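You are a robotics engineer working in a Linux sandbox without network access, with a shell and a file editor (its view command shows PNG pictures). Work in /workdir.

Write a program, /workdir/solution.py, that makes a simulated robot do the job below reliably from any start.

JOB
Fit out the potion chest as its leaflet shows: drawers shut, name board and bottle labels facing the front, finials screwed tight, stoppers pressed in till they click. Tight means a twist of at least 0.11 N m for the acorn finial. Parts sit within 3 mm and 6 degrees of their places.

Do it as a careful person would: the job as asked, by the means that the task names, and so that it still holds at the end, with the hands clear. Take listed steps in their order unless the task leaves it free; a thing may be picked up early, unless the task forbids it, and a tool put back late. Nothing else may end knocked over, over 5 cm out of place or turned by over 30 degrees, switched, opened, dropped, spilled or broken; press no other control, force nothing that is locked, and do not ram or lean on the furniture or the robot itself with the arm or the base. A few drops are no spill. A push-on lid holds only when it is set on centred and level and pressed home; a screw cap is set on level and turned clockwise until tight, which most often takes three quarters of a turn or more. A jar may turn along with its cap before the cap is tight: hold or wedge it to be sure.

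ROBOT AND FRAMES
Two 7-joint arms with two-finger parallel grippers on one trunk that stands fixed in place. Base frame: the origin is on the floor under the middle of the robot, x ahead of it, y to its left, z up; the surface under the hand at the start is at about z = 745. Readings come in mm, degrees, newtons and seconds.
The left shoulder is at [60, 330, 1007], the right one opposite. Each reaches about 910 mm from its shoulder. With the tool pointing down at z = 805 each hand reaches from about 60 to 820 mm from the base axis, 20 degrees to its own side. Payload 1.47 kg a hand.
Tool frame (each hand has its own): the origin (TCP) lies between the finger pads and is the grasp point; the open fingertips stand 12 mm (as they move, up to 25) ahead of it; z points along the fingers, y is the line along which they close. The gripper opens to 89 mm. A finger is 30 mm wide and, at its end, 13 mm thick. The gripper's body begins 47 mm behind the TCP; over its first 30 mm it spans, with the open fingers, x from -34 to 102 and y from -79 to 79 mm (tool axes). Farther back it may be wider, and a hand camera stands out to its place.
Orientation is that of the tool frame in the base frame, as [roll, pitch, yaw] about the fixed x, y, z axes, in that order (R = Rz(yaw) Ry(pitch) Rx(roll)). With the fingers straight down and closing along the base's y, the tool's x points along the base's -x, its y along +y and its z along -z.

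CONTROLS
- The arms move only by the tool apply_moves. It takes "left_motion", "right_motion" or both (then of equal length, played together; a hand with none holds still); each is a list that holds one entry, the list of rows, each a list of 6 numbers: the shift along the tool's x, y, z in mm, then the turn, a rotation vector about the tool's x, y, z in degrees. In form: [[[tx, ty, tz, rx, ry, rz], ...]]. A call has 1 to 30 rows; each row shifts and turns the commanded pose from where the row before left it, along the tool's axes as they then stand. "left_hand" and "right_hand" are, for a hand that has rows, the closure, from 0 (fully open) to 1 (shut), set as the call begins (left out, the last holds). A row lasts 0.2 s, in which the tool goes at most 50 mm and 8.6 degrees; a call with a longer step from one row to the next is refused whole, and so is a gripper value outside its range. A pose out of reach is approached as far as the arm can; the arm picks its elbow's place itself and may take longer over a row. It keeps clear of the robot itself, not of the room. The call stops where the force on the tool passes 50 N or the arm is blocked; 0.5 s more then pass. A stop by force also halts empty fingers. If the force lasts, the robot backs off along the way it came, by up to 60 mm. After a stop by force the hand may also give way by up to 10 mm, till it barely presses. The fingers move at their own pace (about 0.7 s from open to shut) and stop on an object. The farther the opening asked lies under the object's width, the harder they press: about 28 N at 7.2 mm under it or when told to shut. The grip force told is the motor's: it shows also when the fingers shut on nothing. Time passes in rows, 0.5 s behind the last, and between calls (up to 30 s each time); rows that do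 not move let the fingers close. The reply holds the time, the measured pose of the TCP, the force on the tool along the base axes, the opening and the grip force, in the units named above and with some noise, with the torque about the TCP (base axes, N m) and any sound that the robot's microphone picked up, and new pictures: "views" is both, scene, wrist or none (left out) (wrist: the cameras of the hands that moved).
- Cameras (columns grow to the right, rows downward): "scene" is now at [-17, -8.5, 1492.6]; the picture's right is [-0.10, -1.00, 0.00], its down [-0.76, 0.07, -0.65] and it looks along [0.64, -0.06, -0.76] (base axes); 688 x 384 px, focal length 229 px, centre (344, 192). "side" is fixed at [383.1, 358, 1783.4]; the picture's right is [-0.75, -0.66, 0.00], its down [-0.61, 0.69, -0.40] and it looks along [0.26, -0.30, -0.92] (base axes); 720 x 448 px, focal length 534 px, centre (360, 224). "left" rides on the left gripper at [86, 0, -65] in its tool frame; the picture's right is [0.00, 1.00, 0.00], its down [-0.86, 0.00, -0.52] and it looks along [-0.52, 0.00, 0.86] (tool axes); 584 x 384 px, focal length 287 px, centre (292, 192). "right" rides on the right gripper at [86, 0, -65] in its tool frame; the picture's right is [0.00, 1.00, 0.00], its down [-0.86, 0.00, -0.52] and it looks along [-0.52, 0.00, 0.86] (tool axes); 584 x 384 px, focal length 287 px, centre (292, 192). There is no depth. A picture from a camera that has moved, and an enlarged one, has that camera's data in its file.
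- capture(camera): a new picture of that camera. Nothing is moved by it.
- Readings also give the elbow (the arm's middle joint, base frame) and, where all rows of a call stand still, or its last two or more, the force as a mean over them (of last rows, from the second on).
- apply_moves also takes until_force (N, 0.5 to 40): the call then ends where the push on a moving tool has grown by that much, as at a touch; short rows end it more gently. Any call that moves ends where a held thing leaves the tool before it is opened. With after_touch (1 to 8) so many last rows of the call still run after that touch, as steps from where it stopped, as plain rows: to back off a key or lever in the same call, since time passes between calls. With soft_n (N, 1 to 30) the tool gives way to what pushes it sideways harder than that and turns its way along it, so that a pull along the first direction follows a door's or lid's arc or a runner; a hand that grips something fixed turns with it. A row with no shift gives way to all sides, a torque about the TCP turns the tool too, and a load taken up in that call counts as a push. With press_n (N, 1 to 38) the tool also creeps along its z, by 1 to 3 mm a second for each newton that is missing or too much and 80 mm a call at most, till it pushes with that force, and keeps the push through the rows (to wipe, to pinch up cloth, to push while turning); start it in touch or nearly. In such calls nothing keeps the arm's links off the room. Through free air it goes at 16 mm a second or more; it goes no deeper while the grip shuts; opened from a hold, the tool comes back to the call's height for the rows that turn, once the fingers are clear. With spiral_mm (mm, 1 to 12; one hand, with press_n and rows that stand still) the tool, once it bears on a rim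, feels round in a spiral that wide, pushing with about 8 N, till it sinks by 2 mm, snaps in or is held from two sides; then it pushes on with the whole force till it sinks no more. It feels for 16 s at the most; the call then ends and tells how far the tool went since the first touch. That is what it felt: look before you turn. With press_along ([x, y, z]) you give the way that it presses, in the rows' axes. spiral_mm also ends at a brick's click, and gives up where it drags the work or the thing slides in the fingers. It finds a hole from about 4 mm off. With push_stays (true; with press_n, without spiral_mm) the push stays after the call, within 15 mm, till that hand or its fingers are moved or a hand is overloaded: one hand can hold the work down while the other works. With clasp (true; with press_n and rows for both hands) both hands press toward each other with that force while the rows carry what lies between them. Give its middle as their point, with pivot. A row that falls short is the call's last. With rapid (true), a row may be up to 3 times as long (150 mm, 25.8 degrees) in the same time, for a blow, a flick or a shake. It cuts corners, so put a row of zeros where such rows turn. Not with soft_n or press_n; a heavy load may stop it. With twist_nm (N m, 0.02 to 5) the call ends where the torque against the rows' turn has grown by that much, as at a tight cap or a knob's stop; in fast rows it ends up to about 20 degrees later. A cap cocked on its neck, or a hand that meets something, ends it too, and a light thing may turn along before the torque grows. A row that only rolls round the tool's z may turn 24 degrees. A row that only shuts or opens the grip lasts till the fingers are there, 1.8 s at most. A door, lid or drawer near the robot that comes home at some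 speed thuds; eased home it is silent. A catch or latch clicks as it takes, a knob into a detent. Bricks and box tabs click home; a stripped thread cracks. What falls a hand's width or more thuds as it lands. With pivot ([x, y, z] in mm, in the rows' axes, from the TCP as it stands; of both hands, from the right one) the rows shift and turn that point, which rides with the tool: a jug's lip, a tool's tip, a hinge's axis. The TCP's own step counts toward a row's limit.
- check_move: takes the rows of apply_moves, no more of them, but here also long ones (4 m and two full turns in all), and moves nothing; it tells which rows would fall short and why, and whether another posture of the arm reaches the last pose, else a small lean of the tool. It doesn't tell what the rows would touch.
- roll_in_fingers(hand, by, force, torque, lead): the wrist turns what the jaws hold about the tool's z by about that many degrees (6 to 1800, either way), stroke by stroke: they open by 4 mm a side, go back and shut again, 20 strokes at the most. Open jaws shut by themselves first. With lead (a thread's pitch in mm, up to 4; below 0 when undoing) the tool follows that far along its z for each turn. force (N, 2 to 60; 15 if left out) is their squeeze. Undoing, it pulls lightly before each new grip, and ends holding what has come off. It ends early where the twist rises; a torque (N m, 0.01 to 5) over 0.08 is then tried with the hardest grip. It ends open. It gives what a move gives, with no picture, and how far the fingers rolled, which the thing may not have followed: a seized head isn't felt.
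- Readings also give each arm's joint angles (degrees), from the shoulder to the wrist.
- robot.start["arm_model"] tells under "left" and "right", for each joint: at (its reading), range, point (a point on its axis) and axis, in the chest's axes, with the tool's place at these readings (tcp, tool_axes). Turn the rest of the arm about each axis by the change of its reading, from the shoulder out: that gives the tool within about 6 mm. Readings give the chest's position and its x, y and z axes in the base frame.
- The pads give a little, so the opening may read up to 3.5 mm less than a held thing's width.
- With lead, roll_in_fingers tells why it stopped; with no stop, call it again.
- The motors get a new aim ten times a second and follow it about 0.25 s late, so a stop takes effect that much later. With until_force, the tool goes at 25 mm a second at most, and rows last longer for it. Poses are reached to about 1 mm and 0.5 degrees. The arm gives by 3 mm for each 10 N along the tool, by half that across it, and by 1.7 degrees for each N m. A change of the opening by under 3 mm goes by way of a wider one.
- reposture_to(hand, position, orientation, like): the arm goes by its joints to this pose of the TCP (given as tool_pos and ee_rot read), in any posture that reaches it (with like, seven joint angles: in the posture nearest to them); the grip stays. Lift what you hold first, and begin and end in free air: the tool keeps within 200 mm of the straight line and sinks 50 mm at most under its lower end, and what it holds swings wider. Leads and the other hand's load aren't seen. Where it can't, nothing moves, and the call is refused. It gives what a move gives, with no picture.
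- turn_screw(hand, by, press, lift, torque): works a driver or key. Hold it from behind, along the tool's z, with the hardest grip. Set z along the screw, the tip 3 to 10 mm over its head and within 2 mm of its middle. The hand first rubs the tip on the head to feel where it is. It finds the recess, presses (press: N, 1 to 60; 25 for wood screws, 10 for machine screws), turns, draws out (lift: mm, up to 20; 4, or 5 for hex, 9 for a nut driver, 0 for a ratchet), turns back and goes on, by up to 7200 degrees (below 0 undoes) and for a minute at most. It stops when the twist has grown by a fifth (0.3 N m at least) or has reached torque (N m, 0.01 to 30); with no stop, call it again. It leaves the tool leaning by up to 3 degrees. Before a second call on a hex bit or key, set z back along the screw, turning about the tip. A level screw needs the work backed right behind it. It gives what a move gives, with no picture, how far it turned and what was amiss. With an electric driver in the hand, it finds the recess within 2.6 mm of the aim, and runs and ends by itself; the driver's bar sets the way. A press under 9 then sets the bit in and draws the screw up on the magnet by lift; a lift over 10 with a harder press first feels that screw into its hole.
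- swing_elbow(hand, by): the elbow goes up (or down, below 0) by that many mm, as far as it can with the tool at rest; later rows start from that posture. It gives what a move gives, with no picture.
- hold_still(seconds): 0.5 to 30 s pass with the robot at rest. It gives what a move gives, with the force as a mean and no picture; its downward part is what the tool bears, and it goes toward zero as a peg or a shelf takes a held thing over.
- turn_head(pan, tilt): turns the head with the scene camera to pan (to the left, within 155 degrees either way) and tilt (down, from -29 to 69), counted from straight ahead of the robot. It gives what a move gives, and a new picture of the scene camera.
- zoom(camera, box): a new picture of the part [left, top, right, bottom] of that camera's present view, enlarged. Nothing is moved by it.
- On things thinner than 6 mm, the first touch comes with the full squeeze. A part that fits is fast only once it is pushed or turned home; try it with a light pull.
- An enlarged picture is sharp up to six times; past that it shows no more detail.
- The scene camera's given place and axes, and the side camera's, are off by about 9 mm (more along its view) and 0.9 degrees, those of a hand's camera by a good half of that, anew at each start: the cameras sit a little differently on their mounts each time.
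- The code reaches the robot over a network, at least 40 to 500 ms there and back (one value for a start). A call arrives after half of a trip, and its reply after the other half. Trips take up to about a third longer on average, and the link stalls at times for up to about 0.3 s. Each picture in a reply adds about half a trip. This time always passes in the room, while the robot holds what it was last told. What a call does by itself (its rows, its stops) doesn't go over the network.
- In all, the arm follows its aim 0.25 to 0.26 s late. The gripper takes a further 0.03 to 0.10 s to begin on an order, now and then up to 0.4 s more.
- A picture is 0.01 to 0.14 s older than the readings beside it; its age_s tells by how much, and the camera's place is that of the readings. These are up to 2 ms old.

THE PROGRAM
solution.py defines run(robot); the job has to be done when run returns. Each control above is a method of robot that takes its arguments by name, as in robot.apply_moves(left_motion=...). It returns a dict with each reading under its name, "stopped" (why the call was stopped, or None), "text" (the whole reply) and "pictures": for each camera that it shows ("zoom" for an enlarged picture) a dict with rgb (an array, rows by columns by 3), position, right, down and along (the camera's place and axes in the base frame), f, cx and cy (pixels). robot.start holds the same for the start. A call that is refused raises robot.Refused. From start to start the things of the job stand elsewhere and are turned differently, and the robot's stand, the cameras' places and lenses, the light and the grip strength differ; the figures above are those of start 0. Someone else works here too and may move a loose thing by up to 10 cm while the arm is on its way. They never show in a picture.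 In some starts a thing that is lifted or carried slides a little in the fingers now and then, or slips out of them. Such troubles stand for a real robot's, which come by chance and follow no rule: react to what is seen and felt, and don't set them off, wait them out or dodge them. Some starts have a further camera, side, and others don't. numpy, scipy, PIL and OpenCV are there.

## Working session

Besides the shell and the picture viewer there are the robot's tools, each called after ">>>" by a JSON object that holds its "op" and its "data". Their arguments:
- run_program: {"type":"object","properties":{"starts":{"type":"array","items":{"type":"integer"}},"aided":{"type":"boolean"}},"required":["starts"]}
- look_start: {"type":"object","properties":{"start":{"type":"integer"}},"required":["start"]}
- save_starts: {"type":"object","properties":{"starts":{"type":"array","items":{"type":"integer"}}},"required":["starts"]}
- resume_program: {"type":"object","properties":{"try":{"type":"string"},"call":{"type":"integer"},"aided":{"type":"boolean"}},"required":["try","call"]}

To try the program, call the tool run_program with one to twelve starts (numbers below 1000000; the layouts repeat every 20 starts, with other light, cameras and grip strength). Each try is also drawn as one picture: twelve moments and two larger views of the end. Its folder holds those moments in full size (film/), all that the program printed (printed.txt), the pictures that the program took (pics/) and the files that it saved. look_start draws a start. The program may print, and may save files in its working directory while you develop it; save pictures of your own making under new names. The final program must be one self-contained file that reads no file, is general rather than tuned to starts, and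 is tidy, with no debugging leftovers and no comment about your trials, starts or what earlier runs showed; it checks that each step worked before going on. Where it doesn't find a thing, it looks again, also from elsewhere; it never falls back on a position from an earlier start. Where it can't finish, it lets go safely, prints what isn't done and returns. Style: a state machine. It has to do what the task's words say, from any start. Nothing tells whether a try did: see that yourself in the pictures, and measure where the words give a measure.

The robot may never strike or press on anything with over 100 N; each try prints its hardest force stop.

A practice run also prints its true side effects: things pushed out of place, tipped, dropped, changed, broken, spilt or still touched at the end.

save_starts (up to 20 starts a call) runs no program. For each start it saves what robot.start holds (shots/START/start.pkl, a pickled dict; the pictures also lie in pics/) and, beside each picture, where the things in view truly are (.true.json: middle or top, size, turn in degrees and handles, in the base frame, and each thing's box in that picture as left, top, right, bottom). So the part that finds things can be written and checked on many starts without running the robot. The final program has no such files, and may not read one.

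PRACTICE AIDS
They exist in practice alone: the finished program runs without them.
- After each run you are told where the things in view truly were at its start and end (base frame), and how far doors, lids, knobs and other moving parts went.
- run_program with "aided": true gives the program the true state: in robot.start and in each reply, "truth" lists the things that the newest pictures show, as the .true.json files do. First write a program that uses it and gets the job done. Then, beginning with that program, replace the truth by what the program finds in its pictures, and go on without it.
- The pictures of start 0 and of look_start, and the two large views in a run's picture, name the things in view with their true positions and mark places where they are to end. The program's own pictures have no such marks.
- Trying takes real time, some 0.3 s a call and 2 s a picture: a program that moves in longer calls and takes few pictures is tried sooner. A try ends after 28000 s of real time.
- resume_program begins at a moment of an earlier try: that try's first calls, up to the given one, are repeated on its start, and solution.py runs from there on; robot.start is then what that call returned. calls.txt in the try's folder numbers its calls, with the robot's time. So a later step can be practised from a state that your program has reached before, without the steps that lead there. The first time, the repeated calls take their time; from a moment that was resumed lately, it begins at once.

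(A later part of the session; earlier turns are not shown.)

>>> {"op": "run_program", "data": {"starts": [150,160,162,166,167,158,151,154,155,159,152,153], "aided": true}}

```text
start 150: the program ran to its end; ended at 1463 s after 532 calls; force stops 0; side effects: none; picture: runs/039_start150/film.png
truly, at the start (base frame, mm): potion chest middle [675.0, -92.0, 854.0], turned -92.0 degrees; pink chest drawer middle [482.0, 208.0, 773.0], turned -92.0 degrees; cream chest drawer middle [480.0, 113.0, 773.0], turned -92.0 degrees; blue chest drawer middle [485.0, 303.0, 773.0], turned -92.0 degrees; potions name board middle [715.0, 197.0, 783.0], turned -92.0 degrees; purple potion bottle middle [616.0, 229.0, 789.0], turned -67.0 degrees; teal potion bottle middle [639.0, 159.0, 789.0], turned -122.0 degrees; orange potion bottle middle [656.0, 311.0, 789.0], turned -57.0 degrees; red potion bottle middle [573.0, 150.0, 789.0], turned -72.0 degrees; acorn finial middle [607.0, 80.0, 770.0], turned 88.0 degrees; acorn finial middle [681.0, 77.0, 770.0], turned 88.0 degrees; cork stopper middle [439.0, 4.0, 770.0], turned 88.0 degrees; cork stopper middle [438.0, -56.0, 770.0], turned 88.0 degrees; cork stopper middle [436.0, -116.0, 770.0], turned 88.0 degrees; cork stopper middle [434.0, -176.0, 770.0], turned 88.0 degrees; chest project board middle [576.0, 50.0, 755.0], turned -92.0 degrees
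truly, at the end (base frame, mm): potion chest middle [574.0, -109.0, 854.0], turned -92.0 degrees; pink chest drawer middle [569.0, -43.0, 789.0], turned -92.0 degrees; cream chest drawer middle [566.0, -108.0, 789.0], turned -93.0 degrees; blue chest drawer middle [563.0, -175.0, 789.0], turned -93.0 degrees; potions name board middle [613.0, -110.0, 931.0], turned -93.0 degrees; purple potion bottle middle [563.0, -34.0, 853.0], turned -92.0 degrees; teal potion bottle middle [561.0, -84.0, 853.0], turned -91.0 degrees; orange potion bottle middle [559.0, -134.0, 853.0], turned -94.0 degrees; red potion bottle middle [557.0, -184.0, 853.0], turned -92.0 degrees; acorn finial middle [617.0, -13.0, 961.0], turned 87.0 degrees; acorn finial middle [608.0, -208.0, 961.0], turned 7.0 degrees; cork stopper middle [557.0, -184.0, 892.0], turned -158.0 degrees; cork stopper middle [561.0, -84.0, 892.0], turned -158.0 degrees; cork stopper middle [559.0, -134.0, 892.0], turned -174.0 degrees; cork stopper middle [563.0, -34.0, 892.0], turned -164.0 degrees; folded green t-shirt middle [557.0, 505.0, 776.0], turned -89.0 degrees
the chest is fitted out
real 1867 cpu 158 sim 1463 calls 532

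start 160: the program ran to its end; ended at 1452 s after 558 calls; force stops 0; side effects: none; picture: runs/039_start160/film.png
truly, at the start (base frame, mm): potion chest middle [683.0, -133.0, 854.0], turned -87.0 degrees; pink chest drawer middle [469.0, 152.0, 773.0], turned -87.0 degrees; cream chest drawer middle [473.0, 57.0, 773.0], turned -87.0 degrees; blue chest drawer middle [464.0, 247.0, 773.0], turned -87.0 degrees; potions name board middle [701.0, 158.0, 783.0], turned -87.0 degrees; purple potion bottle middle [600.0, 183.0, 789.0], turned -62.0 degrees; teal potion bottle middle [628.0, 115.0, 789.0], turned -117.0 degrees; orange potion bottle middle [621.0, 255.0, 789.0], turned -102.0 degrees; red potion bottle middle [567.0, 88.0, 789.0], turned 34.0 degrees; acorn finial middle [609.0, 41.0, 770.0], turned 110.0 degrees; acorn finial middle [677.0, 37.0, 770.0], turned 93.0 degrees; cork stopper middle [441.0, -55.0, 770.0], turned 93.0 degrees; cork stopper middle [444.0, -115.0, 770.0], turned 93.0 degrees; cork stopper middle [447.0, -175.0, 770.0], turned 93.0 degrees; cork stopper middle [450.0, -234.0, 770.0], turned 93.0 degrees; chest project board middle [574.0, 2.0, 755.0], turned -87.0 degrees
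truly, at the end (base frame, mm): potion chest middle [585.0, -137.0, 854.0], turned -88.0 degrees; pink chest drawer middle [574.0, -71.0, 789.0], turned -88.0 degrees; cream chest drawer middle [577.0, -138.0, 789.0], turned -88.0 degrees; blue chest drawer middle [579.0, -204.0, 789.0], turned -88.0 degrees; potions name board middle [623.0, -136.0, 931.0], turned -88.0 degrees; purple potion bottle middle [568.0, -63.0, 853.0], turned -89.0 degrees; teal potion bottle middle [570.0, -112.0, 853.0], turned -88.0 degrees; orange potion bottle middle [572.0, -163.0, 853.0], turned -87.0 degrees; red potion bottle middle [574.0, -212.0, 853.0], turned -88.0 degrees; acorn finial middle [620.0, -38.0, 961.0], turned 75.0 degrees; acorn finial middle [627.0, -233.0, 961.0], turned 95.0 degrees; cork stopper middle [570.0, -112.0, 892.0], turned 97.0 degrees; cork stopper middle [568.0, -63.0, 892.0], turned -112.0 degrees; cork stopper middle [574.0, -212.0, 892.0], turned -135.0 degrees; cork stopper middle [572.0, -163.0, 892.0], turned -126.0 degrees; sign letter a middle [437.0, 647.0, 751.0], turned -70.0 degrees
lift: the right finial slipped out of the fingers
lift: the orange bottle slipped out of the fingers
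the chest is fitted out
real 1893 cpu 167 sim 1452 calls 558

start 162: the program ran to its end; ended at 1322 s after 490 calls; force stops 0; side effects: none; picture: runs/039_start162/film.png
truly, at the start (base frame, mm): potion chest middle [517.0, -213.0, 854.0], turned 115.0 degrees; pink chest drawer middle [302.0, 90.0, 773.0], turned -90.0 degrees; cream chest drawer middle [302.0, -5.0, 773.0], turned -90.0 degrees; blue chest drawer middle [302.0, 185.0, 773.0], turned -90.0 degrees; potions name board middle [534.0, 85.0, 783.0], turned -90.0 degrees; purple potion bottle middle [442.0, 123.0, 789.0], turned -16.0 degrees; teal potion bottle middle [459.0, 45.0, 789.0], turned -120.0 degrees; orange potion bottle middle [459.0, 185.0, 789.0], turned -105.0 degrees; red potion bottle middle [394.0, 35.0, 789.0], turned -70.0 degrees; acorn finial middle [429.0, -35.0, 770.0], turned 90.0 degrees; acorn finial middle [504.0, -35.0, 770.0], turned 90.0 degrees; cork stopper middle [264.0, -115.0, 770.0], turned 90.0 degrees; cork stopper middle [264.0, -175.0, 770.0], turned 90.0 degrees; cork stopper middle [264.0, -235.0, 770.0], turned 90.0 degrees; cork stopper middle [264.0, -295.0, 770.0], turned 90.0 degrees; chest leaflet middle [697.0, 205.0, 878.0], turned -94.0 degrees
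truly, at the end (base frame, mm): potion chest middle [504.0, -203.0, 854.0], turned -92.0 degrees; pink chest drawer middle [497.0, -137.0, 789.0], turned -92.0 degrees; cream chest drawer middle [496.0, -202.0, 789.0], turned -92.0 degrees; blue chest drawer middle [493.0, -268.0, 789.0], turned -92.0 degrees; potions name board middle [542.0, -204.0, 931.0], turned -92.0 degrees; purple potion bottle middle [492.0, -128.0, 853.0], turned -92.0 degrees; teal potion bottle middle [490.0, -178.0, 853.0], turned -93.0 degrees; orange potion bottle middle [488.0, -227.0, 853.0], turned -92.0 degrees; red potion bottle middle [487.0, -277.0, 853.0], turned -92.0 degrees; acorn finial middle [545.0, -106.0, 961.0], turned 83.0 degrees; acorn finial middle [539.0, -301.0, 961.0], turned 54.0 degrees; cork stopper middle [490.0, -178.0, 892.0], turned -132.0 degrees; cork stopper middle [487.0, -277.0, 892.0], turned -138.0 degrees; cork stopper middle [488.0, -227.0, 892.0], turned -166.0 degrees; cork stopper middle [492.0, -128.0, 892.0], turned -126.0 degrees; purple t-shirt middle [431.0, -538.0, 783.0]
the chest is fitted out
real 1710 cpu 152 sim 1322 calls 490

start 166: the program ran to its end; ended at 1397 s after 516 calls; force stops 0; side effects: none; picture: runs/039_start166/film.png
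truly, at the start (base frame, mm): potion chest middle [580.0, -139.0, 854.0], turned 5.0 degrees; pink chest drawer middle [369.0, 165.0, 773.0], turned -90.0 degrees; cream chest drawer middle [369.0, 70.0, 773.0], turned -90.0 degrees; blue chest drawer middle [369.0, 260.0, 773.0], turned -90.0 degrees; potions name board middle [602.0, 160.0, 783.0], turned -90.0 degrees; purple potion bottle middle [495.0, 175.0, 789.0], turned 68.0 degrees; teal potion bottle middle [527.0, 120.0, 789.0], turned -120.0 degrees; orange potion bottle middle [527.0, 260.0, 789.0], turned -105.0 degrees; red potion bottle middle [462.0, 110.0, 789.0], turned -70.0 degrees; acorn finial middle [497.0, 40.0, 770.0], turned 90.0 degrees; acorn finial middle [560.0, 35.0, 770.0], turned -4.0 degrees; cork stopper middle [332.0, -40.0, 770.0], turned 90.0 degrees; cork stopper middle [332.0, -100.0, 770.0], turned 90.0 degrees; cork stopper middle [332.0, -160.0, 770.0], turned 90.0 degrees; cork stopper middle [332.0, -220.0, 770.0], turned 90.0 degrees; chest project board middle [467.0, 10.0, 755.0], turned -90.0 degrees
truly, at the end (base frame, mm): potion chest middle [572.0, -130.0, 854.0], turned -88.0 degrees; pink chest drawer middle [561.0, -64.0, 789.0], turned -88.0 degrees; cream chest drawer middle [563.0, -130.0, 789.0], turned -88.0 degrees; blue chest drawer middle [565.0, -196.0, 789.0], turned -88.0 degrees; potions name board middle [609.0, -129.0, 931.0], turned -88.0 degrees; purple potion bottle middle [555.0, -56.0, 853.0], turned -89.0 degrees; teal potion bottle middle [556.0, -105.0, 853.0], turned -89.0 degrees; orange potion bottle middle [558.0, -155.0, 853.0], turned -88.0 degrees; red potion bottle middle [560.0, -204.0, 853.0], turned -88.0 degrees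; acorn finial middle [607.0, -31.0, 961.0], turned 93.0 degrees; acorn finial middle [613.0, -226.0, 961.0], turned -58.0 degrees; cork stopper middle [556.0, -105.0, 892.0], turned -167.0 degrees; cork stopper middle [558.0, -155.0, 892.0], turned -137.0 degrees; cork stopper middle [555.0, -56.0, 892.0], turned -8.0 degrees; cork stopper middle [560.0, -204.0, 892.0], turned -140.0 degrees; folded green t-shirt middle [457.0, 455.0, 776.0], turned -89.0 degrees
the chest is fitted out
real 1829 cpu 133 sim 1397 calls 516

start 167: the program ran to its end; ended at 1639 s after 621 calls; force stops 0; side effects: none; picture: runs/039_start167/film.png
truly, at the start (base frame, mm): potion chest middle [571.0, -238.0, 854.0], turned 163.0 degrees; pink chest drawer middle [378.0, 42.0, 773.0], turned -92.0 degrees; cream chest drawer middle [376.0, -67.0, 773.0], turned 104.0 degrees; blue chest drawer middle [394.0, 123.0, 773.0], turned -76.0 degrees; potions name board middle [611.0, 29.0, 783.0], turned -92.0 degrees; purple potion bottle middle [512.0, 63.0, 789.0], turned -67.0 degrees; teal potion bottle middle [534.0, -8.0, 789.0], turned -122.0 degrees; orange potion bottle middle [539.0, 132.0, 789.0], turned -107.0 degrees; red potion bottle middle [469.0, -16.0, 789.0], turned -72.0 degrees; acorn finial middle [511.0, -79.0, 770.0], turned 126.0 degrees; acorn finial middle [576.0, -90.0, 770.0], turned 88.0 degrees; cork stopper middle [333.0, -161.0, 770.0], turned 88.0 degrees; cork stopper middle [331.0, -221.0, 770.0], turned 88.0 degrees; cork stopper middle [329.0, -281.0, 770.0], turned 88.0 degrees; cork stopper middle [327.0, -341.0, 770.0], turned 88.0 degrees; chest project board middle [470.0, -116.0, 755.0], turned -92.0 degrees
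truly, at the end (base frame, mm): potion chest middle [540.0, -261.0, 854.0], turned -107.0 degrees; pink chest drawer middle [552.0, -195.0, 789.0], turned -107.0 degrees; cream chest drawer middle [532.0, -258.0, 789.0], turned -107.0 degrees; blue chest drawer middle [513.0, -322.0, 789.0], turned -107.0 degrees; potions name board middle [577.0, -272.0, 931.0], turned -107.0 degrees; purple potion bottle middle [549.0, -185.0, 853.0], turned -107.0 degrees; teal potion bottle middle [534.0, -233.0, 853.0], turned -107.0 degrees; orange potion bottle middle [520.0, -280.0, 853.0], turned -105.0 degrees; red potion bottle middle [505.0, -328.0, 853.0], turned -108.0 degrees; acorn finial middle [605.0, -179.0, 961.0], turned 108.0 degrees; acorn finial middle [548.0, -365.0, 961.0], turned 67.0 degrees; cork stopper middle [534.0, -233.0, 892.0], turned -143.0 degrees; cork stopper middle [549.0, -185.0, 892.0], turned -145.0 degrees; cork stopper middle [505.0, -328.0, 892.0], turned -133.0 degrees; cork stopper middle [520.0, -280.0, 892.0], turned -100.0 degrees; sign letter a middle [337.0, 547.0, 751.0], turned -70.0 degrees
insert: the cream drawer sticks on its way in
insert: the cream drawer sticks on its way in
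lift: the purple bottle slipped out of the fingers
insert: the orange bottle sticks on its way in
the chest is fitted out
real 2078 cpu 160 sim 1639 calls 621

start 158: the program ran to its end; ended at 1374 s after 541 calls; force stops 0; side effects: none; picture: runs/039_start158/film.png
truly, at the start (base frame, mm): potion chest middle [622.0, -79.0, 854.0], turned 161.0 degrees; pink chest drawer middle [428.0, 199.0, 773.0], turned -91.0 degrees; cream chest drawer middle [428.0, 104.0, 773.0], turned -91.0 degrees; blue chest drawer middle [429.0, 294.0, 773.0], turned -91.0 degrees; potions name board middle [661.0, 192.0, 783.0], turned -91.0 degrees; purple potion bottle middle [561.0, 223.0, 789.0], turned -66.0 degrees; teal potion bottle middle [586.0, 153.0, 789.0], turned -121.0 degrees; orange potion bottle middle [587.0, 293.0, 789.0], turned -106.0 degrees; red potion bottle middle [520.0, 143.0, 789.0], turned -71.0 degrees; acorn finial middle [575.0, 57.0, 770.0], turned -147.0 degrees; acorn finial middle [644.0, 62.0, 770.0], turned 86.0 degrees; cork stopper middle [389.0, -5.0, 770.0], turned 89.0 degrees; cork stopper middle [389.0, -65.0, 770.0], turned 89.0 degrees; cork stopper middle [388.0, -125.0, 770.0], turned 89.0 degrees; cork stopper middle [387.0, -185.0, 770.0], turned 89.0 degrees; chest project board middle [525.0, 43.0, 755.0], turned -91.0 degrees
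truly, at the end (base frame, mm): potion chest middle [570.0, -115.0, 854.0], turned -92.0 degrees; pink chest drawer middle [563.0, -49.0, 789.0], turned -92.0 degrees; cream chest drawer middle [561.0, -115.0, 789.0], turned -92.0 degrees; blue chest drawer middle [559.0, -181.0, 789.0], turned -92.0 degrees; potions name board middle [608.0, -116.0, 931.0], turned -92.0 degrees; purple potion bottle middle [558.0, -40.0, 853.0], turned -92.0 degrees; teal potion bottle middle [556.0, -90.0, 853.0], turned -91.0 degrees; orange potion bottle middle [555.0, -140.0, 853.0], turned -91.0 degrees; red potion bottle middle [553.0, -190.0, 853.0], turned -92.0 degrees; acorn finial middle [611.0, -19.0, 961.0], turned -179.0 degrees; acorn finial middle [605.0, -214.0, 961.0], turned 110.0 degrees; cork stopper middle [553.0, -190.0, 892.0], turned -168.0 degrees; cork stopper middle [558.0, -40.0, 892.0], turned -135.0 degrees; cork stopper middle [556.0, -90.0, 892.0], turned -135.0 degrees; cork stopper middle [555.0, -140.0, 892.0], turned -147.0 degrees; folded green t-shirt middle [507.0, 506.0, 776.0], turned -89.0 degrees
the chest is fitted out
real 1786 cpu 143 sim 1374 calls 541

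start 151: the program ran to its end; ended at 1438 s after 562 calls; force stops 0; side effects: none; picture: runs/039_start151/film.png
truly, at the start (base frame, mm): potion chest middle [518.0, -237.0, 854.0], turned -90.0 degrees; pink chest drawer middle [315.0, 57.0, 773.0], turned -90.0 degrees; cream chest drawer middle [316.0, -38.0, 773.0], turned -90.0 degrees; blue chest drawer middle [337.0, 167.0, 773.0], turned 131.0 degrees; potions name board middle [548.0, 54.0, 783.0], turned -90.0 degrees; purple potion bottle middle [448.0, 83.0, 789.0], turned -65.0 degrees; teal potion bottle middle [473.0, 13.0, 789.0], turned -120.0 degrees; orange potion bottle middle [487.0, 156.0, 789.0], turned 94.0 degrees; red potion bottle middle [408.0, 2.0, 789.0], turned -70.0 degrees; acorn finial middle [444.0, -67.0, 770.0], turned 90.0 degrees; acorn finial middle [507.0, -60.0, 770.0], turned -160.0 degrees; cork stopper middle [279.0, -149.0, 770.0], turned 90.0 degrees; cork stopper middle [280.0, -209.0, 770.0], turned 90.0 degrees; cork stopper middle [280.0, -269.0, 770.0], turned 90.0 degrees; cork stopper middle [281.0, -329.0, 770.0], turned 90.0 degrees; chest project board middle [414.0, -97.0, 755.0], turned -90.0 degrees
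truly, at the end (base frame, mm): potion chest middle [521.0, -235.0, 854.0], turned -89.0 degrees; pink chest drawer middle [511.0, -169.0, 789.0], turned -89.0 degrees; cream chest drawer middle [513.0, -235.0, 789.0], turned -89.0 degrees; blue chest drawer middle [514.0, -302.0, 789.0], turned -89.0 degrees; potions name board middle [559.0, -234.0, 931.0], turned -89.0 degrees; purple potion bottle middle [505.0, -161.0, 853.0], turned -89.0 degrees; teal potion bottle middle [506.0, -211.0, 853.0], turned -89.0 degrees; orange potion bottle middle [507.0, -260.0, 853.0], turned -88.0 degrees; red potion bottle middle [509.0, -309.0, 853.0], turned -89.0 degrees; acorn finial middle [557.0, -137.0, 961.0], turned 83.0 degrees; acorn finial middle [561.0, -331.0, 961.0], turned 91.0 degrees; cork stopper middle [505.0, -161.0, 892.0], turned -139.0 degrees; cork stopper middle [506.0, -211.0, 892.0], turned -121.0 degrees; cork stopper middle [507.0, -260.0, 892.0], turned -126.0 degrees; cork stopper middle [509.0, -309.0, 892.0], turned -139.0 degrees; purple t-shirt middle [431.0, -588.0, 783.0]
align: the right hand cannot reach its place
align: the right hand cannot reach its place
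align: the right hand cannot reach its place
align: the right hand cannot reach its place
the chest is fitted out
real 1843 cpu 138 sim 1438 calls 562

start 154: the program ran to its end; ended at 1373 s after 528 calls; force stops 0; side effects: none; picture: runs/039_start154/film.png
truly, at the start (base frame, mm): potion chest middle [520.0, -230.0, 854.0], turned -90.0 degrees; pink chest drawer middle [319.0, 65.0, 773.0], turned -90.0 degrees; cream chest drawer middle [335.0, -34.0, 773.0], turned 157.0 degrees; blue chest drawer middle [319.0, 160.0, 773.0], turned -90.0 degrees; potions name board middle [552.0, 60.0, 783.0], turned -90.0 degrees; purple potion bottle middle [445.0, 93.0, 789.0], turned 165.0 degrees; teal potion bottle middle [477.0, 20.0, 789.0], turned -120.0 degrees; orange potion bottle middle [477.0, 160.0, 789.0], turned -105.0 degrees; red potion bottle middle [422.0, -1.0, 789.0], turned 19.0 degrees; acorn finial middle [447.0, -60.0, 770.0], turned 90.0 degrees; acorn finial middle [513.0, -44.0, 770.0], turned 131.0 degrees; cork stopper middle [282.0, -140.0, 770.0], turned 90.0 degrees; cork stopper middle [282.0, -200.0, 770.0], turned 90.0 degrees; cork stopper middle [282.0, -260.0, 770.0], turned 90.0 degrees; cork stopper middle [282.0, -320.0, 770.0], turned 90.0 degrees; chest project board middle [417.0, -90.0, 755.0], turned -90.0 degrees
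truly, at the end (base frame, mm): potion chest middle [522.0, -230.0, 854.0], turned -90.0 degrees; pink chest drawer middle [513.0, -164.0, 789.0], turned -90.0 degrees; cream chest drawer middle [513.0, -230.0, 789.0], turned -90.0 degrees; blue chest drawer middle [513.0, -295.0, 789.0], turned -90.0 degrees; potions name board middle [560.0, -229.0, 931.0], turned -90.0 degrees; purple potion bottle middle [508.0, -155.0, 853.0], turned -94.0 degrees; teal potion bottle middle [507.0, -204.0, 853.0], turned -91.0 degrees; orange potion bottle middle [508.0, -254.0, 853.0], turned -88.0 degrees; red potion bottle middle [507.0, -305.0, 853.0], turned -91.0 degrees; acorn finial middle [560.0, -132.0, 961.0], turned 94.0 degrees; acorn finial middle [560.0, -327.0, 961.0], turned 105.0 degrees; cork stopper middle [507.0, -204.0, 892.0], turned -134.0 degrees; cork stopper middle [508.0, -155.0, 892.0], turned -124.0 degrees; cork stopper middle [508.0, -254.0, 892.0], turned -142.0 degrees; cork stopper middle [507.0, -305.0, 892.0], turned -125.0 degrees; purple t-shirt middle [431.0, -588.0, 783.0]
lift: the red bottle's stopper slipped out of the fingers
the chest is fitted out
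real 1754 cpu 134 sim 1373 calls 528

start 155: the program ran to its end; ended at 1335 s after 528 calls; force stops 0; side effects: none; picture: runs/039_start155/film.png
truly, at the start (base frame, mm): potion chest middle [621.0, -204.0, 854.0], turned -91.0 degrees; pink chest drawer middle [425.0, 94.0, 773.0], turned -91.0 degrees; cream chest drawer middle [424.0, -1.0, 773.0], turned -91.0 degrees; blue chest drawer middle [454.0, 205.0, 773.0], turned 176.0 degrees; potions name board middle [658.0, 85.0, 783.0], turned -91.0 degrees; purple potion bottle middle [558.0, 117.0, 789.0], turned -66.0 degrees; teal potion bottle middle [582.0, 47.0, 789.0], turned -121.0 degrees; orange potion bottle middle [584.0, 187.0, 789.0], turned -106.0 degrees; red potion bottle middle [517.0, 38.0, 789.0], turned -71.0 degrees; acorn finial middle [551.0, -33.0, 770.0], turned 89.0 degrees; acorn finial middle [626.0, -34.0, 770.0], turned 89.0 degrees; cork stopper middle [384.0, -110.0, 770.0], turned 89.0 degrees; cork stopper middle [383.0, -170.0, 770.0], turned 89.0 degrees; cork stopper middle [382.0, -230.0, 770.0], turned 89.0 degrees; cork stopper middle [381.0, -290.0, 770.0], turned 89.0 degrees; chest project board middle [520.0, -62.0, 755.0], turned -91.0 degrees
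truly, at the end (base frame, mm): potion chest middle [625.0, -205.0, 854.0], turned -93.0 degrees; pink chest drawer middle [619.0, -138.0, 789.0], turned -92.0 degrees; cream chest drawer middle [616.0, -204.0, 789.0], turned -92.0 degrees; blue chest drawer middle [613.0, -270.0, 789.0], turned -93.0 degrees; potions name board middle [663.0, -207.0, 931.0], turned -93.0 degrees; purple potion bottle middle [613.0, -129.0, 853.0], turned -93.0 degrees; teal potion bottle middle [612.0, -179.0, 853.0], turned -93.0 degrees; orange potion bottle middle [609.0, -229.0, 853.0], turned -94.0 degrees; red potion bottle middle [607.0, -280.0, 853.0], turned -93.0 degrees; acorn finial middle [667.0, -109.0, 961.0], turned 158.0 degrees; acorn finial middle [658.0, -304.0, 961.0], turned 48.0 degrees; cork stopper middle [612.0, -179.0, 892.0], turned -155.0 degrees; cork stopper middle [613.0, -129.0, 892.0], turned -131.0 degrees; cork stopper middle [609.0, -229.0, 892.0], turned -140.0 degrees; cork stopper middle [607.0, -280.0, 892.0], turned -119.0 degrees; sign letter a middle [387.0, 597.0, 751.0], turned -70.0 degrees
the chest is fitted out
real 1752 cpu 126 sim 1335 calls 528

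start 159: the program ran to its end; ended at 1258 s after 488 calls; force stops 0; side effects: none; picture: runs/039_start159/film.png
truly, at the start (base frame, mm): potion chest middle [522.0, -202.0, 854.0], turned -89.0 degrees; pink chest drawer middle [315.0, 88.0, 773.0], turned -89.0 degrees; cream chest drawer middle [317.0, -7.0, 773.0], turned -89.0 degrees; blue chest drawer middle [334.0, 191.0, 773.0], turned 4.0 degrees; potions name board middle [547.0, 88.0, 783.0], turned -89.0 degrees; purple potion bottle middle [447.0, 116.0, 789.0], turned -64.0 degrees; teal potion bottle middle [473.0, 47.0, 789.0], turned -119.0 degrees; orange potion bottle middle [478.0, 194.0, 789.0], turned 165.0 degrees; red potion bottle middle [409.0, 35.0, 789.0], turned -69.0 degrees; acorn finial middle [445.0, -34.0, 770.0], turned 91.0 degrees; acorn finial middle [524.0, -42.0, 770.0], turned -89.0 degrees; cork stopper middle [282.0, -118.0, 770.0], turned 91.0 degrees; cork stopper middle [283.0, -178.0, 770.0], turned 91.0 degrees; cork stopper middle [285.0, -238.0, 770.0], turned 91.0 degrees; cork stopper middle [286.0, -298.0, 770.0], turned 91.0 degrees; chest project board middle [416.0, -65.0, 755.0], turned -89.0 degrees
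truly, at the end (base frame, mm): potion chest middle [511.0, -219.0, 854.0], turned -89.0 degrees; pink chest drawer middle [501.0, -152.0, 789.0], turned -89.0 degrees; cream chest drawer middle [503.0, -219.0, 789.0], turned -89.0 degrees; blue chest drawer middle [504.0, -285.0, 789.0], turned -89.0 degrees; potions name board middle [550.0, -218.0, 931.0], turned -89.0 degrees; purple potion bottle middle [495.0, -144.0, 853.0], turned -90.0 degrees; teal potion bottle middle [497.0, -194.0, 853.0], turned -89.0 degrees; orange potion bottle middle [497.0, -244.0, 853.0], turned -88.0 degrees; red potion bottle middle [498.0, -293.0, 853.0], turned -90.0 degrees; acorn finial middle [547.0, -120.0, 961.0], turned 109.0 degrees; acorn finial middle [551.0, -315.0, 961.0], turned -65.0 degrees; cork stopper middle [495.0, -144.0, 892.0], turned -131.0 degrees; cork stopper middle [497.0, -244.0, 892.0], turned -134.0 degrees; cork stopper middle [497.0, -194.0, 892.0], turned -124.0 degrees; cork stopper middle [498.0, -293.0, 892.0], turned -135.0 degrees; purple t-shirt middle [431.0, -538.0, 783.0]
insert: the blue drawer sticks on its way in
the chest is fitted out
real 1667 cpu 131 sim 1258 calls 488

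start 152: the program ran to its end; ended at 1365 s after 477 calls; force stops 0; side effects: none; picture: runs/039_start152/film.png
truly, at the start (base frame, mm): potion chest middle [613.0, -232.0, 854.0], turned -90.0 degrees; pink chest drawer middle [411.0, 62.0, 773.0], turned -90.0 degrees; cream chest drawer middle [412.0, -33.0, 773.0], turned -90.0 degrees; blue chest drawer middle [411.0, 157.0, 773.0], turned -90.0 degrees; potions name board middle [644.0, 58.0, 783.0], turned -90.0 degrees; purple potion bottle middle [544.0, 88.0, 789.0], turned -65.0 degrees; teal potion bottle middle [584.0, 34.0, 789.0], turned 105.0 degrees; orange potion bottle middle [569.0, 158.0, 789.0], turned -105.0 degrees; red potion bottle middle [504.0, 8.0, 789.0], turned -70.0 degrees; acorn finial middle [540.0, -62.0, 770.0], turned 90.0 degrees; acorn finial middle [624.0, -78.0, 770.0], turned 47.0 degrees; cork stopper middle [375.0, -143.0, 770.0], turned 90.0 degrees; cork stopper middle [375.0, -203.0, 770.0], turned 90.0 degrees; cork stopper middle [375.0, -263.0, 770.0], turned 90.0 degrees; cork stopper middle [376.0, -323.0, 770.0], turned 90.0 degrees; purple t-shirt middle [531.0, -588.0, 783.0]
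truly, at the end (base frame, mm): potion chest middle [611.0, -249.0, 854.0], turned -92.0 degrees; pink chest drawer middle [604.0, -183.0, 789.0], turned -92.0 degrees; cream chest drawer middle [602.0, -250.0, 789.0], turned -92.0 degrees; blue chest drawer middle [600.0, -315.0, 789.0], turned -92.0 degrees; potions name board middle [649.0, -251.0, 931.0], turned -92.0 degrees; purple potion bottle middle [599.0, -174.0, 853.0], turned -92.0 degrees; teal potion bottle middle [597.0, -224.0, 853.0], turned -92.0 degrees; orange potion bottle middle [595.0, -274.0, 853.0], turned -91.0 degrees; red potion bottle middle [595.0, -324.0, 853.0], turned -92.0 degrees; acorn finial middle [651.0, -153.0, 961.0], turned 140.0 degrees; acorn finial middle [646.0, -348.0, 961.0], turned -110.0 degrees; cork stopper middle [595.0, -274.0, 892.0], turned -126.0 degrees; cork stopper middle [597.0, -224.0, 892.0], turned -132.0 degrees; cork stopper middle [599.0, -174.0, 892.0], turned -123.0 degrees; cork stopper middle [595.0, -324.0, 892.0], turned -112.0 degrees; sign letter a middle [387.0, 547.0, 751.0], turned -70.0 degrees
the chest is fitted out
real 1685 cpu 132 sim 1364 calls 477

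start 153: the program ran to its end; ended at 1472 s after 581 calls; force stops 0; side effects: none; picture: runs/039_start153/film.png
truly, at the start (base frame, mm): potion chest middle [574.0, -241.0, 854.0], turned -88.0 degrees; pink chest drawer middle [365.0, 48.0, 773.0], turned -88.0 degrees; cream chest drawer middle [368.0, -47.0, 773.0], turned -88.0 degrees; blue chest drawer middle [362.0, 143.0, 773.0], turned -88.0 degrees; potions name board middle [598.0, 50.0, 783.0], turned -88.0 degrees; purple potion bottle middle [505.0, 92.0, 789.0], turned -20.0 degrees; teal potion bottle middle [524.0, 8.0, 789.0], turned -118.0 degrees; orange potion bottle middle [520.0, 148.0, 789.0], turned -103.0 degrees; red potion bottle middle [459.0, -4.0, 789.0], turned -68.0 degrees; acorn finial middle [492.0, -88.0, 770.0], turned -25.0 degrees; acorn finial middle [571.0, -71.0, 770.0], turned 92.0 degrees; cork stopper middle [333.0, -158.0, 770.0], turned 92.0 degrees; cork stopper middle [335.0, -218.0, 770.0], turned 92.0 degrees; cork stopper middle [336.0, -278.0, 770.0], turned 92.0 degrees; cork stopper middle [338.0, -338.0, 770.0], turned 92.0 degrees; chest project board middle [467.0, -104.0, 755.0], turned -88.0 degrees
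truly, at the end (base frame, mm): potion chest middle [577.0, -240.0, 854.0], turned -89.0 degrees; pink chest drawer middle [567.0, -174.0, 789.0], turned -89.0 degrees; cream chest drawer middle [568.0, -240.0, 789.0], turned -89.0 degrees; blue chest drawer middle [570.0, -306.0, 789.0], turned -89.0 degrees; potions name board middle [615.0, -239.0, 931.0], turned -89.0 degrees; purple potion bottle middle [561.0, -166.0, 853.0], turned -89.0 degrees; teal potion bottle middle [562.0, -215.0, 853.0], turned -90.0 degrees; orange potion bottle middle [563.0, -265.0, 853.0], turned -87.0 degrees; red potion bottle middle [565.0, -315.0, 853.0], turned -89.0 degrees; acorn finial middle [613.0, -142.0, 961.0], turned 84.0 degrees; acorn finial middle [617.0, -337.0, 961.0], turned -69.0 degrees; cork stopper middle [561.0, -166.0, 892.0], turned -123.0 degrees; cork stopper middle [563.0, -265.0, 892.0], turned -136.0 degrees; cork stopper middle [562.0, -215.0, 892.0], turned -101.0 degrees; cork stopper middle [561.0, -314.0, 898.0], turned 25.0 degrees; purple t-shirt middle [481.0, -588.0, 783.0]
grasp: the cream drawer is not between the fingers
align: the right hand cannot reach its place
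lift: the orange bottle slipped out of the fingers
align: the red bottle's stopper slipped out of the fingers
press: the red bottle's stopper did not click
grasp: the red bottle's stopper is not between the fingers
the chest is fitted out
real 1889 cpu 138 sim 1472 calls 581
```

```bash
cd /workdir/tmp; cat st.sh tr.sh sec.sh; grep -n "TROUBLE" ../runs/039_start153/trace.txt; W=190 ./sec.sh 039_start153 "stopper slipped" 22 110 | cut -c1-200
```

```text
#!/bin/bash
# st.sh RUN [from call]: states and troubles only
grep -E "^== |TROUBLE|FORCED|REFUSED" /workdir/runs/$1*/trace.txt | awk -v from=${2:-0} '/^== /{if($4<from){skip=1;next}; skip=0; n=$5; for(i=6;i<=NF-3;i++) n=n" "$i; if($2=="CHOOSE"||$2=="RECOVER")next; if(n!=last&&$2=="APPROACH"){printf "\n[%s] ",n; last=n}; printf "%s%s ",substr($2,1,3),($2=="APPROACH"?$4 substr($(NF-2),1,1):""); next} !skip{$1=$1; printf "<%s> ",$0}'; echo
#!/bin/bash
# tr.sh RUN from to : trace between call numbers
awk -v a=$2 -v b=${3:-99999} '/^[0-9]/{n=$1} /^==/{n=$4} n>=a && n<=b' /workdir/runs/$1*/trace.txt | sed 's/  */ /g; s/stopped in row \([0-9]*\) ([a-z]* hand): /r\1 /; s/; the commanded.*//' | cut -c1-170
#!/bin/bash
# sec.sh RUN PATTERN before after [nth] : trace round a line
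f=$(ls -d /workdir/runs/$1*)/trace.txt
n=$(grep -n "$2" $f | sed -n "${5:-1}p" | cut -d: -f1)
sed -n "$((n-$3)),$((n+$4))p" $f | sed 's/  */ /g; s/\[ /[/g; s/stopped in row \([0-9]*\) ([a-z]* hand): /r\1 /; s/; the commanded.*//; s/ apply//; s/ cpu .*//; s/ [0-9]*s / /' | cut -c1-${W:-135}
157:   TROUBLE the cream drawer is not between the fingers
633:   TROUBLE the right hand cannot reach its place
662:   TROUBLE the orange bottle slipped out of the fingers
963:   TROUBLE the red bottle's stopper slipped out of the fingers
1021:   TROUBLE the red bottle's stopper did not click
1038:   TROUBLE the red bottle's stopper is not between the fingers
== APPROACH call 507 red bottle's stopper right
508 r [527.2 -257.7 982.5] F [-0.1 0.2 0.3] w 28.5 J7 -151.4 
509 repos r [337.8 -337.8 872.8] F [0.4 -0.1 0.8] w 28.5 J7 23.7 
510 capture right 
 fit red bottle's stopper 1.41 [0.93 0.04 0. ] [-0. 0. -0.51] @ [338.2 -337.23 769.9 ] 63.7
== GRASP call 510 red bottle's stopper right
511 r [338.1 -336.8 872.8] F [0.2 0.3 0.6] w 28.5 J7 23.7 
512 r [338.3 -337.6 793.8] F [-0.2 0. 0.3] w 28.5 J7 23.7 3.0 
513 capture right [('cork stopper', [338.0, -338.0, 770.0], 92.0, 0)] 
 fit red bottle's stopper 0.76 [-0.34 0.43 0. ] [0. 0. 1.39] @ [337.67 -337.35 769.9 ] 65.6
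514 r [338.2 -337.5 793.9] F [0.2 -0.4 0.3] w 28.5 J7 23.2 
515 r [338.3 -338. 795.8] F [0. 0.4 -0.6] w 28.5 J7 22.6 
516 r [337.5 -336.8 794.3] F [-0.5 0.5 -0.1] w 28.5 J7 22.8 
517 r [337.5 -336.8 794.3] F [0.7 0.6 -0.5] w 20.6 J7 22.5 
== LIFT call 517 red bottle's stopper right
518 r [337.2 -336.6 872.8] F [-0.3 0.2 0.5] w 20.6 J7 22.5 12 
519 capture right [('cork stopper', [338.0, -337.0, 849.0], 91.0, 0)] 
 fit red bottle's stopper 0.76 [0.52 0.09 0. ] [-0.04 0. 0. ] @ [337.5 -336.64 848. ] 65.6
 fit red bottle's stopper 0.78 [0.5 -0.04 0.21] [-0.61 0.01 0. ] @ [337.61 -336.71 848.21] 65.6
 hold [-0.09 -0.52 -0. ] [-0. 0.04 -0. ] true-est [0.6 0.12 -1. ] 0 0
== ALIGN call 519 red bottle's stopper right
520 repos r [395.4 -333.5 904.2] F [-0.4 0. -0.5] w 0.1 J7 -23.7 ['stopped (right hand): the held thing left the tool
 TROUBLE the red bottle's stopper slipped out of the fingers
== RECOVER call 520 red bottle's stopper right
521 r [394.6 -334.2 904.3] F [-0.3 0.3 -0.5] w 11.9 J7 -23.7 
== CHOOSE call 521 red bottle's stopper right
== SEARCH call 521 red bottle's stopper right
522 r [394.6 -334.2 904.3] F [-0.3 0.1 -0.2] w 88.7 J7 -23.7 
523 repos r [330.5 -356.2 1071.4] F [0.5 -0.2 -0.2] w 88.7 J7 153.5 
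524 capture right 
 fit red bottle's stopper 1.17 [-0.54 -0.41 0. ] [-0. 0. -1.8] @ [330.07 -348.89 769.9 ] -1.8
== CHOOSE call 524 red bottle's stopper right
== APPROACH call 524 red bottle's stopper right
525 r [330.6 -356.2 1071.3] F [0. 0.7 0.8] w 28.4 J7 153.4 
526 repos r [330.4 -348.9 872.5] F [0.5 -0.6 -0.5] w 28.4 J7 -1.7 
527 capture right 
 fit red bottle's stopper 0.99 [-1.2 3.24 0. ] [-0. 0. -2.23] @ [326.79 -349.98 769.9 ] 86.0
 fit red bottle's stopper 0.99 [-0.56 -0.3 -0. ] [-0. -0. 1.32] @ [326.77 -350.03 769.9 ] 1.3
 fit red bottle's stopper 1.02 [0.08 -2.51 -0. ] [-0. -0. 1.51] @ [326.76 -350.04 769.9 ] 1.5
== GRASP call 527 red bottle's stopper right
528 r [327.1 -350.1 872.8] F [-0.1 0.1 -0.7] w 28.4 J7 -1.8 
529 r [326.7 -349.8 794.6] F [1. 0. 0.9] w 28.4 J7 -1.9 3.0 
530 capture right [('cork stopper', [336.0, -350.0, 776.0], -43.0, 90)] 
 fit red bottle's stopper 0.64 [-2.74 -3.74 0. ] [0. 0. -1.54] @ [330.41 -352.9 769.9 ] 86.7
531 r [331.1 -352.9 794.2] F [-0.2 -0.3 0.4] w 28.4 J7 -1.1 
532 r [331.1 -352.9 794.2] F [-0.2 -0.9 0.4] w 22.5 J7 -1.1 
== LIFT call 532 red bottle's stopper right
533 r [329.9 -353.8 873.1] F [-0.1 -0.4 -0.3] w 22.5 J7 -1.1 12 
534 capture right [('cork stopper', [334.0, -353.0, 856.0], -60.0, 86)] 
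 fit red bottle's stopper 0.32 [0.06 1.85 0. ] [-0. -0. 0.] @ [327.36 -353.73 848.5 ] 86.7
 fit red bottle's stopper 0.29 [0.31 -0. 1.64] [-2.21 -0.01 0.01] @ [329.23 -353.58 850.14] 86.7
 hold [-1.85 -0.06 -0. ] [0. 0. -0.] true-est [6.57 -1.11 -7.51] 86 0
== ALIGN call 534 red bottle's stopper right
535 repos r [561.6 -314.5 951.6] F [-0.4 0.1 0. ] w 22.5 J7 -159.5 
536 capture right [('acorn finial', [617.0, -337.0, 961.0], -69.0, 0), ('cork stopper', [557.0, -314.0, 934.0], 105.0, 86)] 
 fit chest 1.00 [-0.09 -0.25 0.48] [0.08 0.04 0.05] @ [576.41 -240.16 855.08] -88.7
 fit chest 0.99 [-0.11 -0.2 0.45] [0.05 0.03 0.06] @ [576.46 -240.14 855.05] -88.7
 fit red bottle's stopper 0.49 [-0.03 0.48 0. ] [0.01 -0. 0. ] @ [564.24 -315.3 927.01] -108.9
 fit red bottle's stopper 0.45 [0.16 -0. 1.04] [-2.78 -0.01 0. ] @ [563.72 -315.32 928.05] -108.9
 hold [-0.48 0.03 -0. ] [0. -0.01 -0. ] true-est [7.24 -1.12 -7.02] 86 0
 fit red bottle 1.29 [-0.02 0.13 0.07] [-0.09 -0.14 0.31] @ [563.89 -315.45 853.59] -88.4
 fit red bottle 1.30 [-0.21 -0.31 0.74] [0.18 -0.05 0.17] @ [563.61 -315.37 854.4 ] -88.3
537 r [561.3 -314.3 951.3] F [-0.1 0.1 0.3] w 22.5 J7 -159.4 
538 r [560.8 -314.8 930.3] F [-0.2 0.8 0.4] w 22.5 J7 -159.5 3.0 
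539 capture right [('cork stopper', [563.0, -265.0, 892.0], -136.0, 0), ('cork stopper', [557.0, -314.0, 913.0], 105.0, 86)] 
 fit chest 1.04 [-0.01 0.03 0.16] [0.04 0. -0.01] @ [576.57 -240.09 854.76] -88.7
 fit chest 1.05 [-0.01 0.03 0.15] [0.04 0. -0.02] @ [576.57 -240.09 854.75] -88.7
 fit red bottle's stopper 0.51 [-0.15 0.1 0. ] [0. -0. 0.] @ [563.99 -315.49 906.01] -108.9
 fit red bottle's stopper 0.51 [0. -0.01 0.68] [-3.38 -0.02 0. ] @ [563.83 -315.6 906.7 ] -108.9
 hold [-0.1 0.15 -0. ] [0. -0. -0.] true-est [7.06 -0.85 -7.02] 86 0
 fit red bottle 1.37 [0.1 0.02 0.09] [-0.05 -0.04 0.23] @ [563.94 -315.49 853.34] -88.5
 fit red bottle 1.37 [-0.04 -0.5 1. ] [0.39 0.02 0.13] @ [563.54 -315.35 854.31] -88.3
== INSERT call 539 red bottle's stopper right
540 r [561.6 -314.3 915.7] F [-0.4 0.3 0.7] w 22.5 J7 -159.5 4.0 ['r11 TOUCH
== PRESS call 540 red bottle's stopper right
541 r [562.4 -314.4 915.8] F [0.2 -0.1 1.2] w 22.5 J7 -159.5 8 ['r7 TOUCH
542 r [563.8 -315.2 913.1] F [0.4 -0.5 10. ] w 22.0 J7 -159.6 15 
543 r [565.6 -315.4 910.1] F [-0.7 -0.9 20.7] w 20.2 J7 -159.6 25 
544 r [565.6 -315.3 911.1] F [0. 0. 0.3] w 30.1 J7 -159.6 
545 r [560.2 -315.2 939.9] F [-0.5 0.1 -1.1] w 30.1 J7 -159.4 
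 TROUBLE the red bottle's stopper did not click
== RECOVER call 545 red bottle's stopper right
546 r [560.6 -315.2 940.2] F [-0.3 0.4 -0.3] w 41.8 J7 -159.9 
547 r [560. -315.3 1001.6] F [0. -0.1 -0.1] w 41.8 J7 -159.9 12 
== CHOOSE call 547 red bottle's stopper right
== APPROACH call 547 red bottle's stopper right
548 r [560. -315.3 1001.5] F [0.4 0.5 -0.4] w 32.9 J7 -160.4 
549 repos r [564.1 -315.4 995.4] F [0.5 -1. -0.9] w 32.9 J7 -159.8 
550 capture right 
 fit chest 1.10 [-0.25 -0.37 0.48] [0. -0.01 -0.01] @ [576.26 -239.84 855.08] -88.7
 fit chest 1.10 [-0.25 -0.37 0.49] [0. -0.01 -0.02] @ [576.26 -239.84 855.08] -88.7
== GRASP call 550 red bottle's stopper right
551 r [564. -315.3 995.1] F [0.3 -0.7 0.2] w 32.9 J7 -159.8 
552 r [562.9 -314.3 916.9] F [0.3 0. -0.8] w 32.9 J7 -159.7 3.0 
553 capture right [('red potion b', [564.0, -315.0, 853.0], -90.0, 0), ('cork stopper', [563.0, -265.0, 892.0], -136.0, 0), ('cork stopper', [561.0, -314.0, 898.0], 22.0, 106)] 
 fit red bottle's stopper 0.39 [-0.22 -0.73 -0. ] [0. -0. 0.96] @ [563.1 -314.77 892.45] -107.7
 in_sight red bottle's stopper -0.11 0.84
 TROUBLE the red bottle's stopper is not between the fingers
== RECOVER call 553 red bottle's stopper right
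554 r [563. -314.3 917.1] F [-0.3 0.2 -0.2] w 44.9 J7 -159.7 
555 r [562.7 -315.3 976.5] F [-0.1 -0.3 0.3] w 44.9 J7 -159.7 12 
== CHOOSE call 555 red bottle's stopper right
== SEARCH call 555 red bottle's stopper right
556 r [562.7 -315. 976.5] F [0.4 0.3 0.3] w 88.7 J7 -159.7 
557 repos r [528.6 -303.6 983.3] F [-0.6 -0.3 0.6] w 88.7 J7 -151.1 
558 capture right 
 fit chest 1.25 [0.31 0.08 0.05] [0.16 0.01 0.1 ] @ [576.35 -240.16 854.65] -88.6
 fit chest 1.25 [0.31 0.07 0.06] [0.16 0.01 0.1 ] @ [576.35 -240.16 854.65] -88.6
 fit red bottle's stopper 0.70 [-0.1 0.04 1.18] [-0. -0.02 0.17] @ [563.8 -315.4 893.28] -88.4
 fit red bottle's stopper 0.71 [0.14 -0.08 0.92] [0.09 0.13 0.21] @ [563.58 -315.27 893.51] -88.5
== CHOOSE call 558 red bottle's stopper right
== APPROACH call 558 red bottle's stopper right
559 r [528.6 -303.5 982.9] F [-1. 0.5 -0.4] w 34.4 J7 -151.1 
560 repos r [564. -315.7 996.4] F [-0.3 -0.3 0. ] w 34.4 J7 -159.8 
561 capture right 
 fit chest 1.11 [0.06 -0.08 0.4 ] [0.06 -0.02 -0.03] @ [576.54 -240.2 855. ] -88.6
 fit chest 1.11 [0.07 -0.09 0.4 ] [0.06 -0.02 -0.03] @ [576.53 -240.21 855. ] -88.6
== GRASP call 561 red bottle's stopper right
562 r [563.6 -315.6 997.1] F [0.2 0. -0.7] w 34.4 J7 -159.8 
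563 r [563.4 -315.7 917.8] F [1. 0.1 0.4] w 34.4 J7 -159.9 3.0 
564 capture right [('cork stopper', [563.0, -265.0, 892.0], -136.0, 0), ('cork stopper', [561.0, -314.0, 898.0], 22.0, 106)] 
 fit red bottle's stopper 0.43 [-0.13 -0.82 -0. ] [0. -0. 1.27] @ [563.31 -315.03 893.69] -107.4
565 r [563.4 -314.4 918.9] F [1.1 -0.2 -0.9] w 34.4 J7 -160.5 
566 r [563.3 -315.2 917.7] F [0.4 -0.5 0.5] w 20.5 J7 -160.6 
== PRESS call 566 red bottle's stopper right
567 r [564.6 -314.5 917.6] F [-0.6 -0.2 0.6] w 20.5 J7 -160.4 8 ['r8 TOUCH
568 r [566.1 -314.8 917. ] F [-1.2 0.1 14.4] w 20.5 J7 -160.5 15 
569 r [568.4 -314.7 913.2] F [-2.5 -0.6 22.9] w 20.2 J7 -160.4 25 
570 r [568.3 -314.8 914. ] F [-0.1 -1.1 0.2] w 29.9 J7 -160.4 
571 r [563.5 -315.2 941.9] F [-0.5 -0.8 0.1] w 29.9 J7 -160.3 
== CHECK call 571 red bottle's stopper right
572 r [563.9 -315.1 942.2] F [0.2 -0.1 -0.1] w 88.8 J7 -160.3 
573 repos r [528.3 -303.7 983. ] F [-0.2 0.9 -0.8] w 88.8 J7 -151.1 
```

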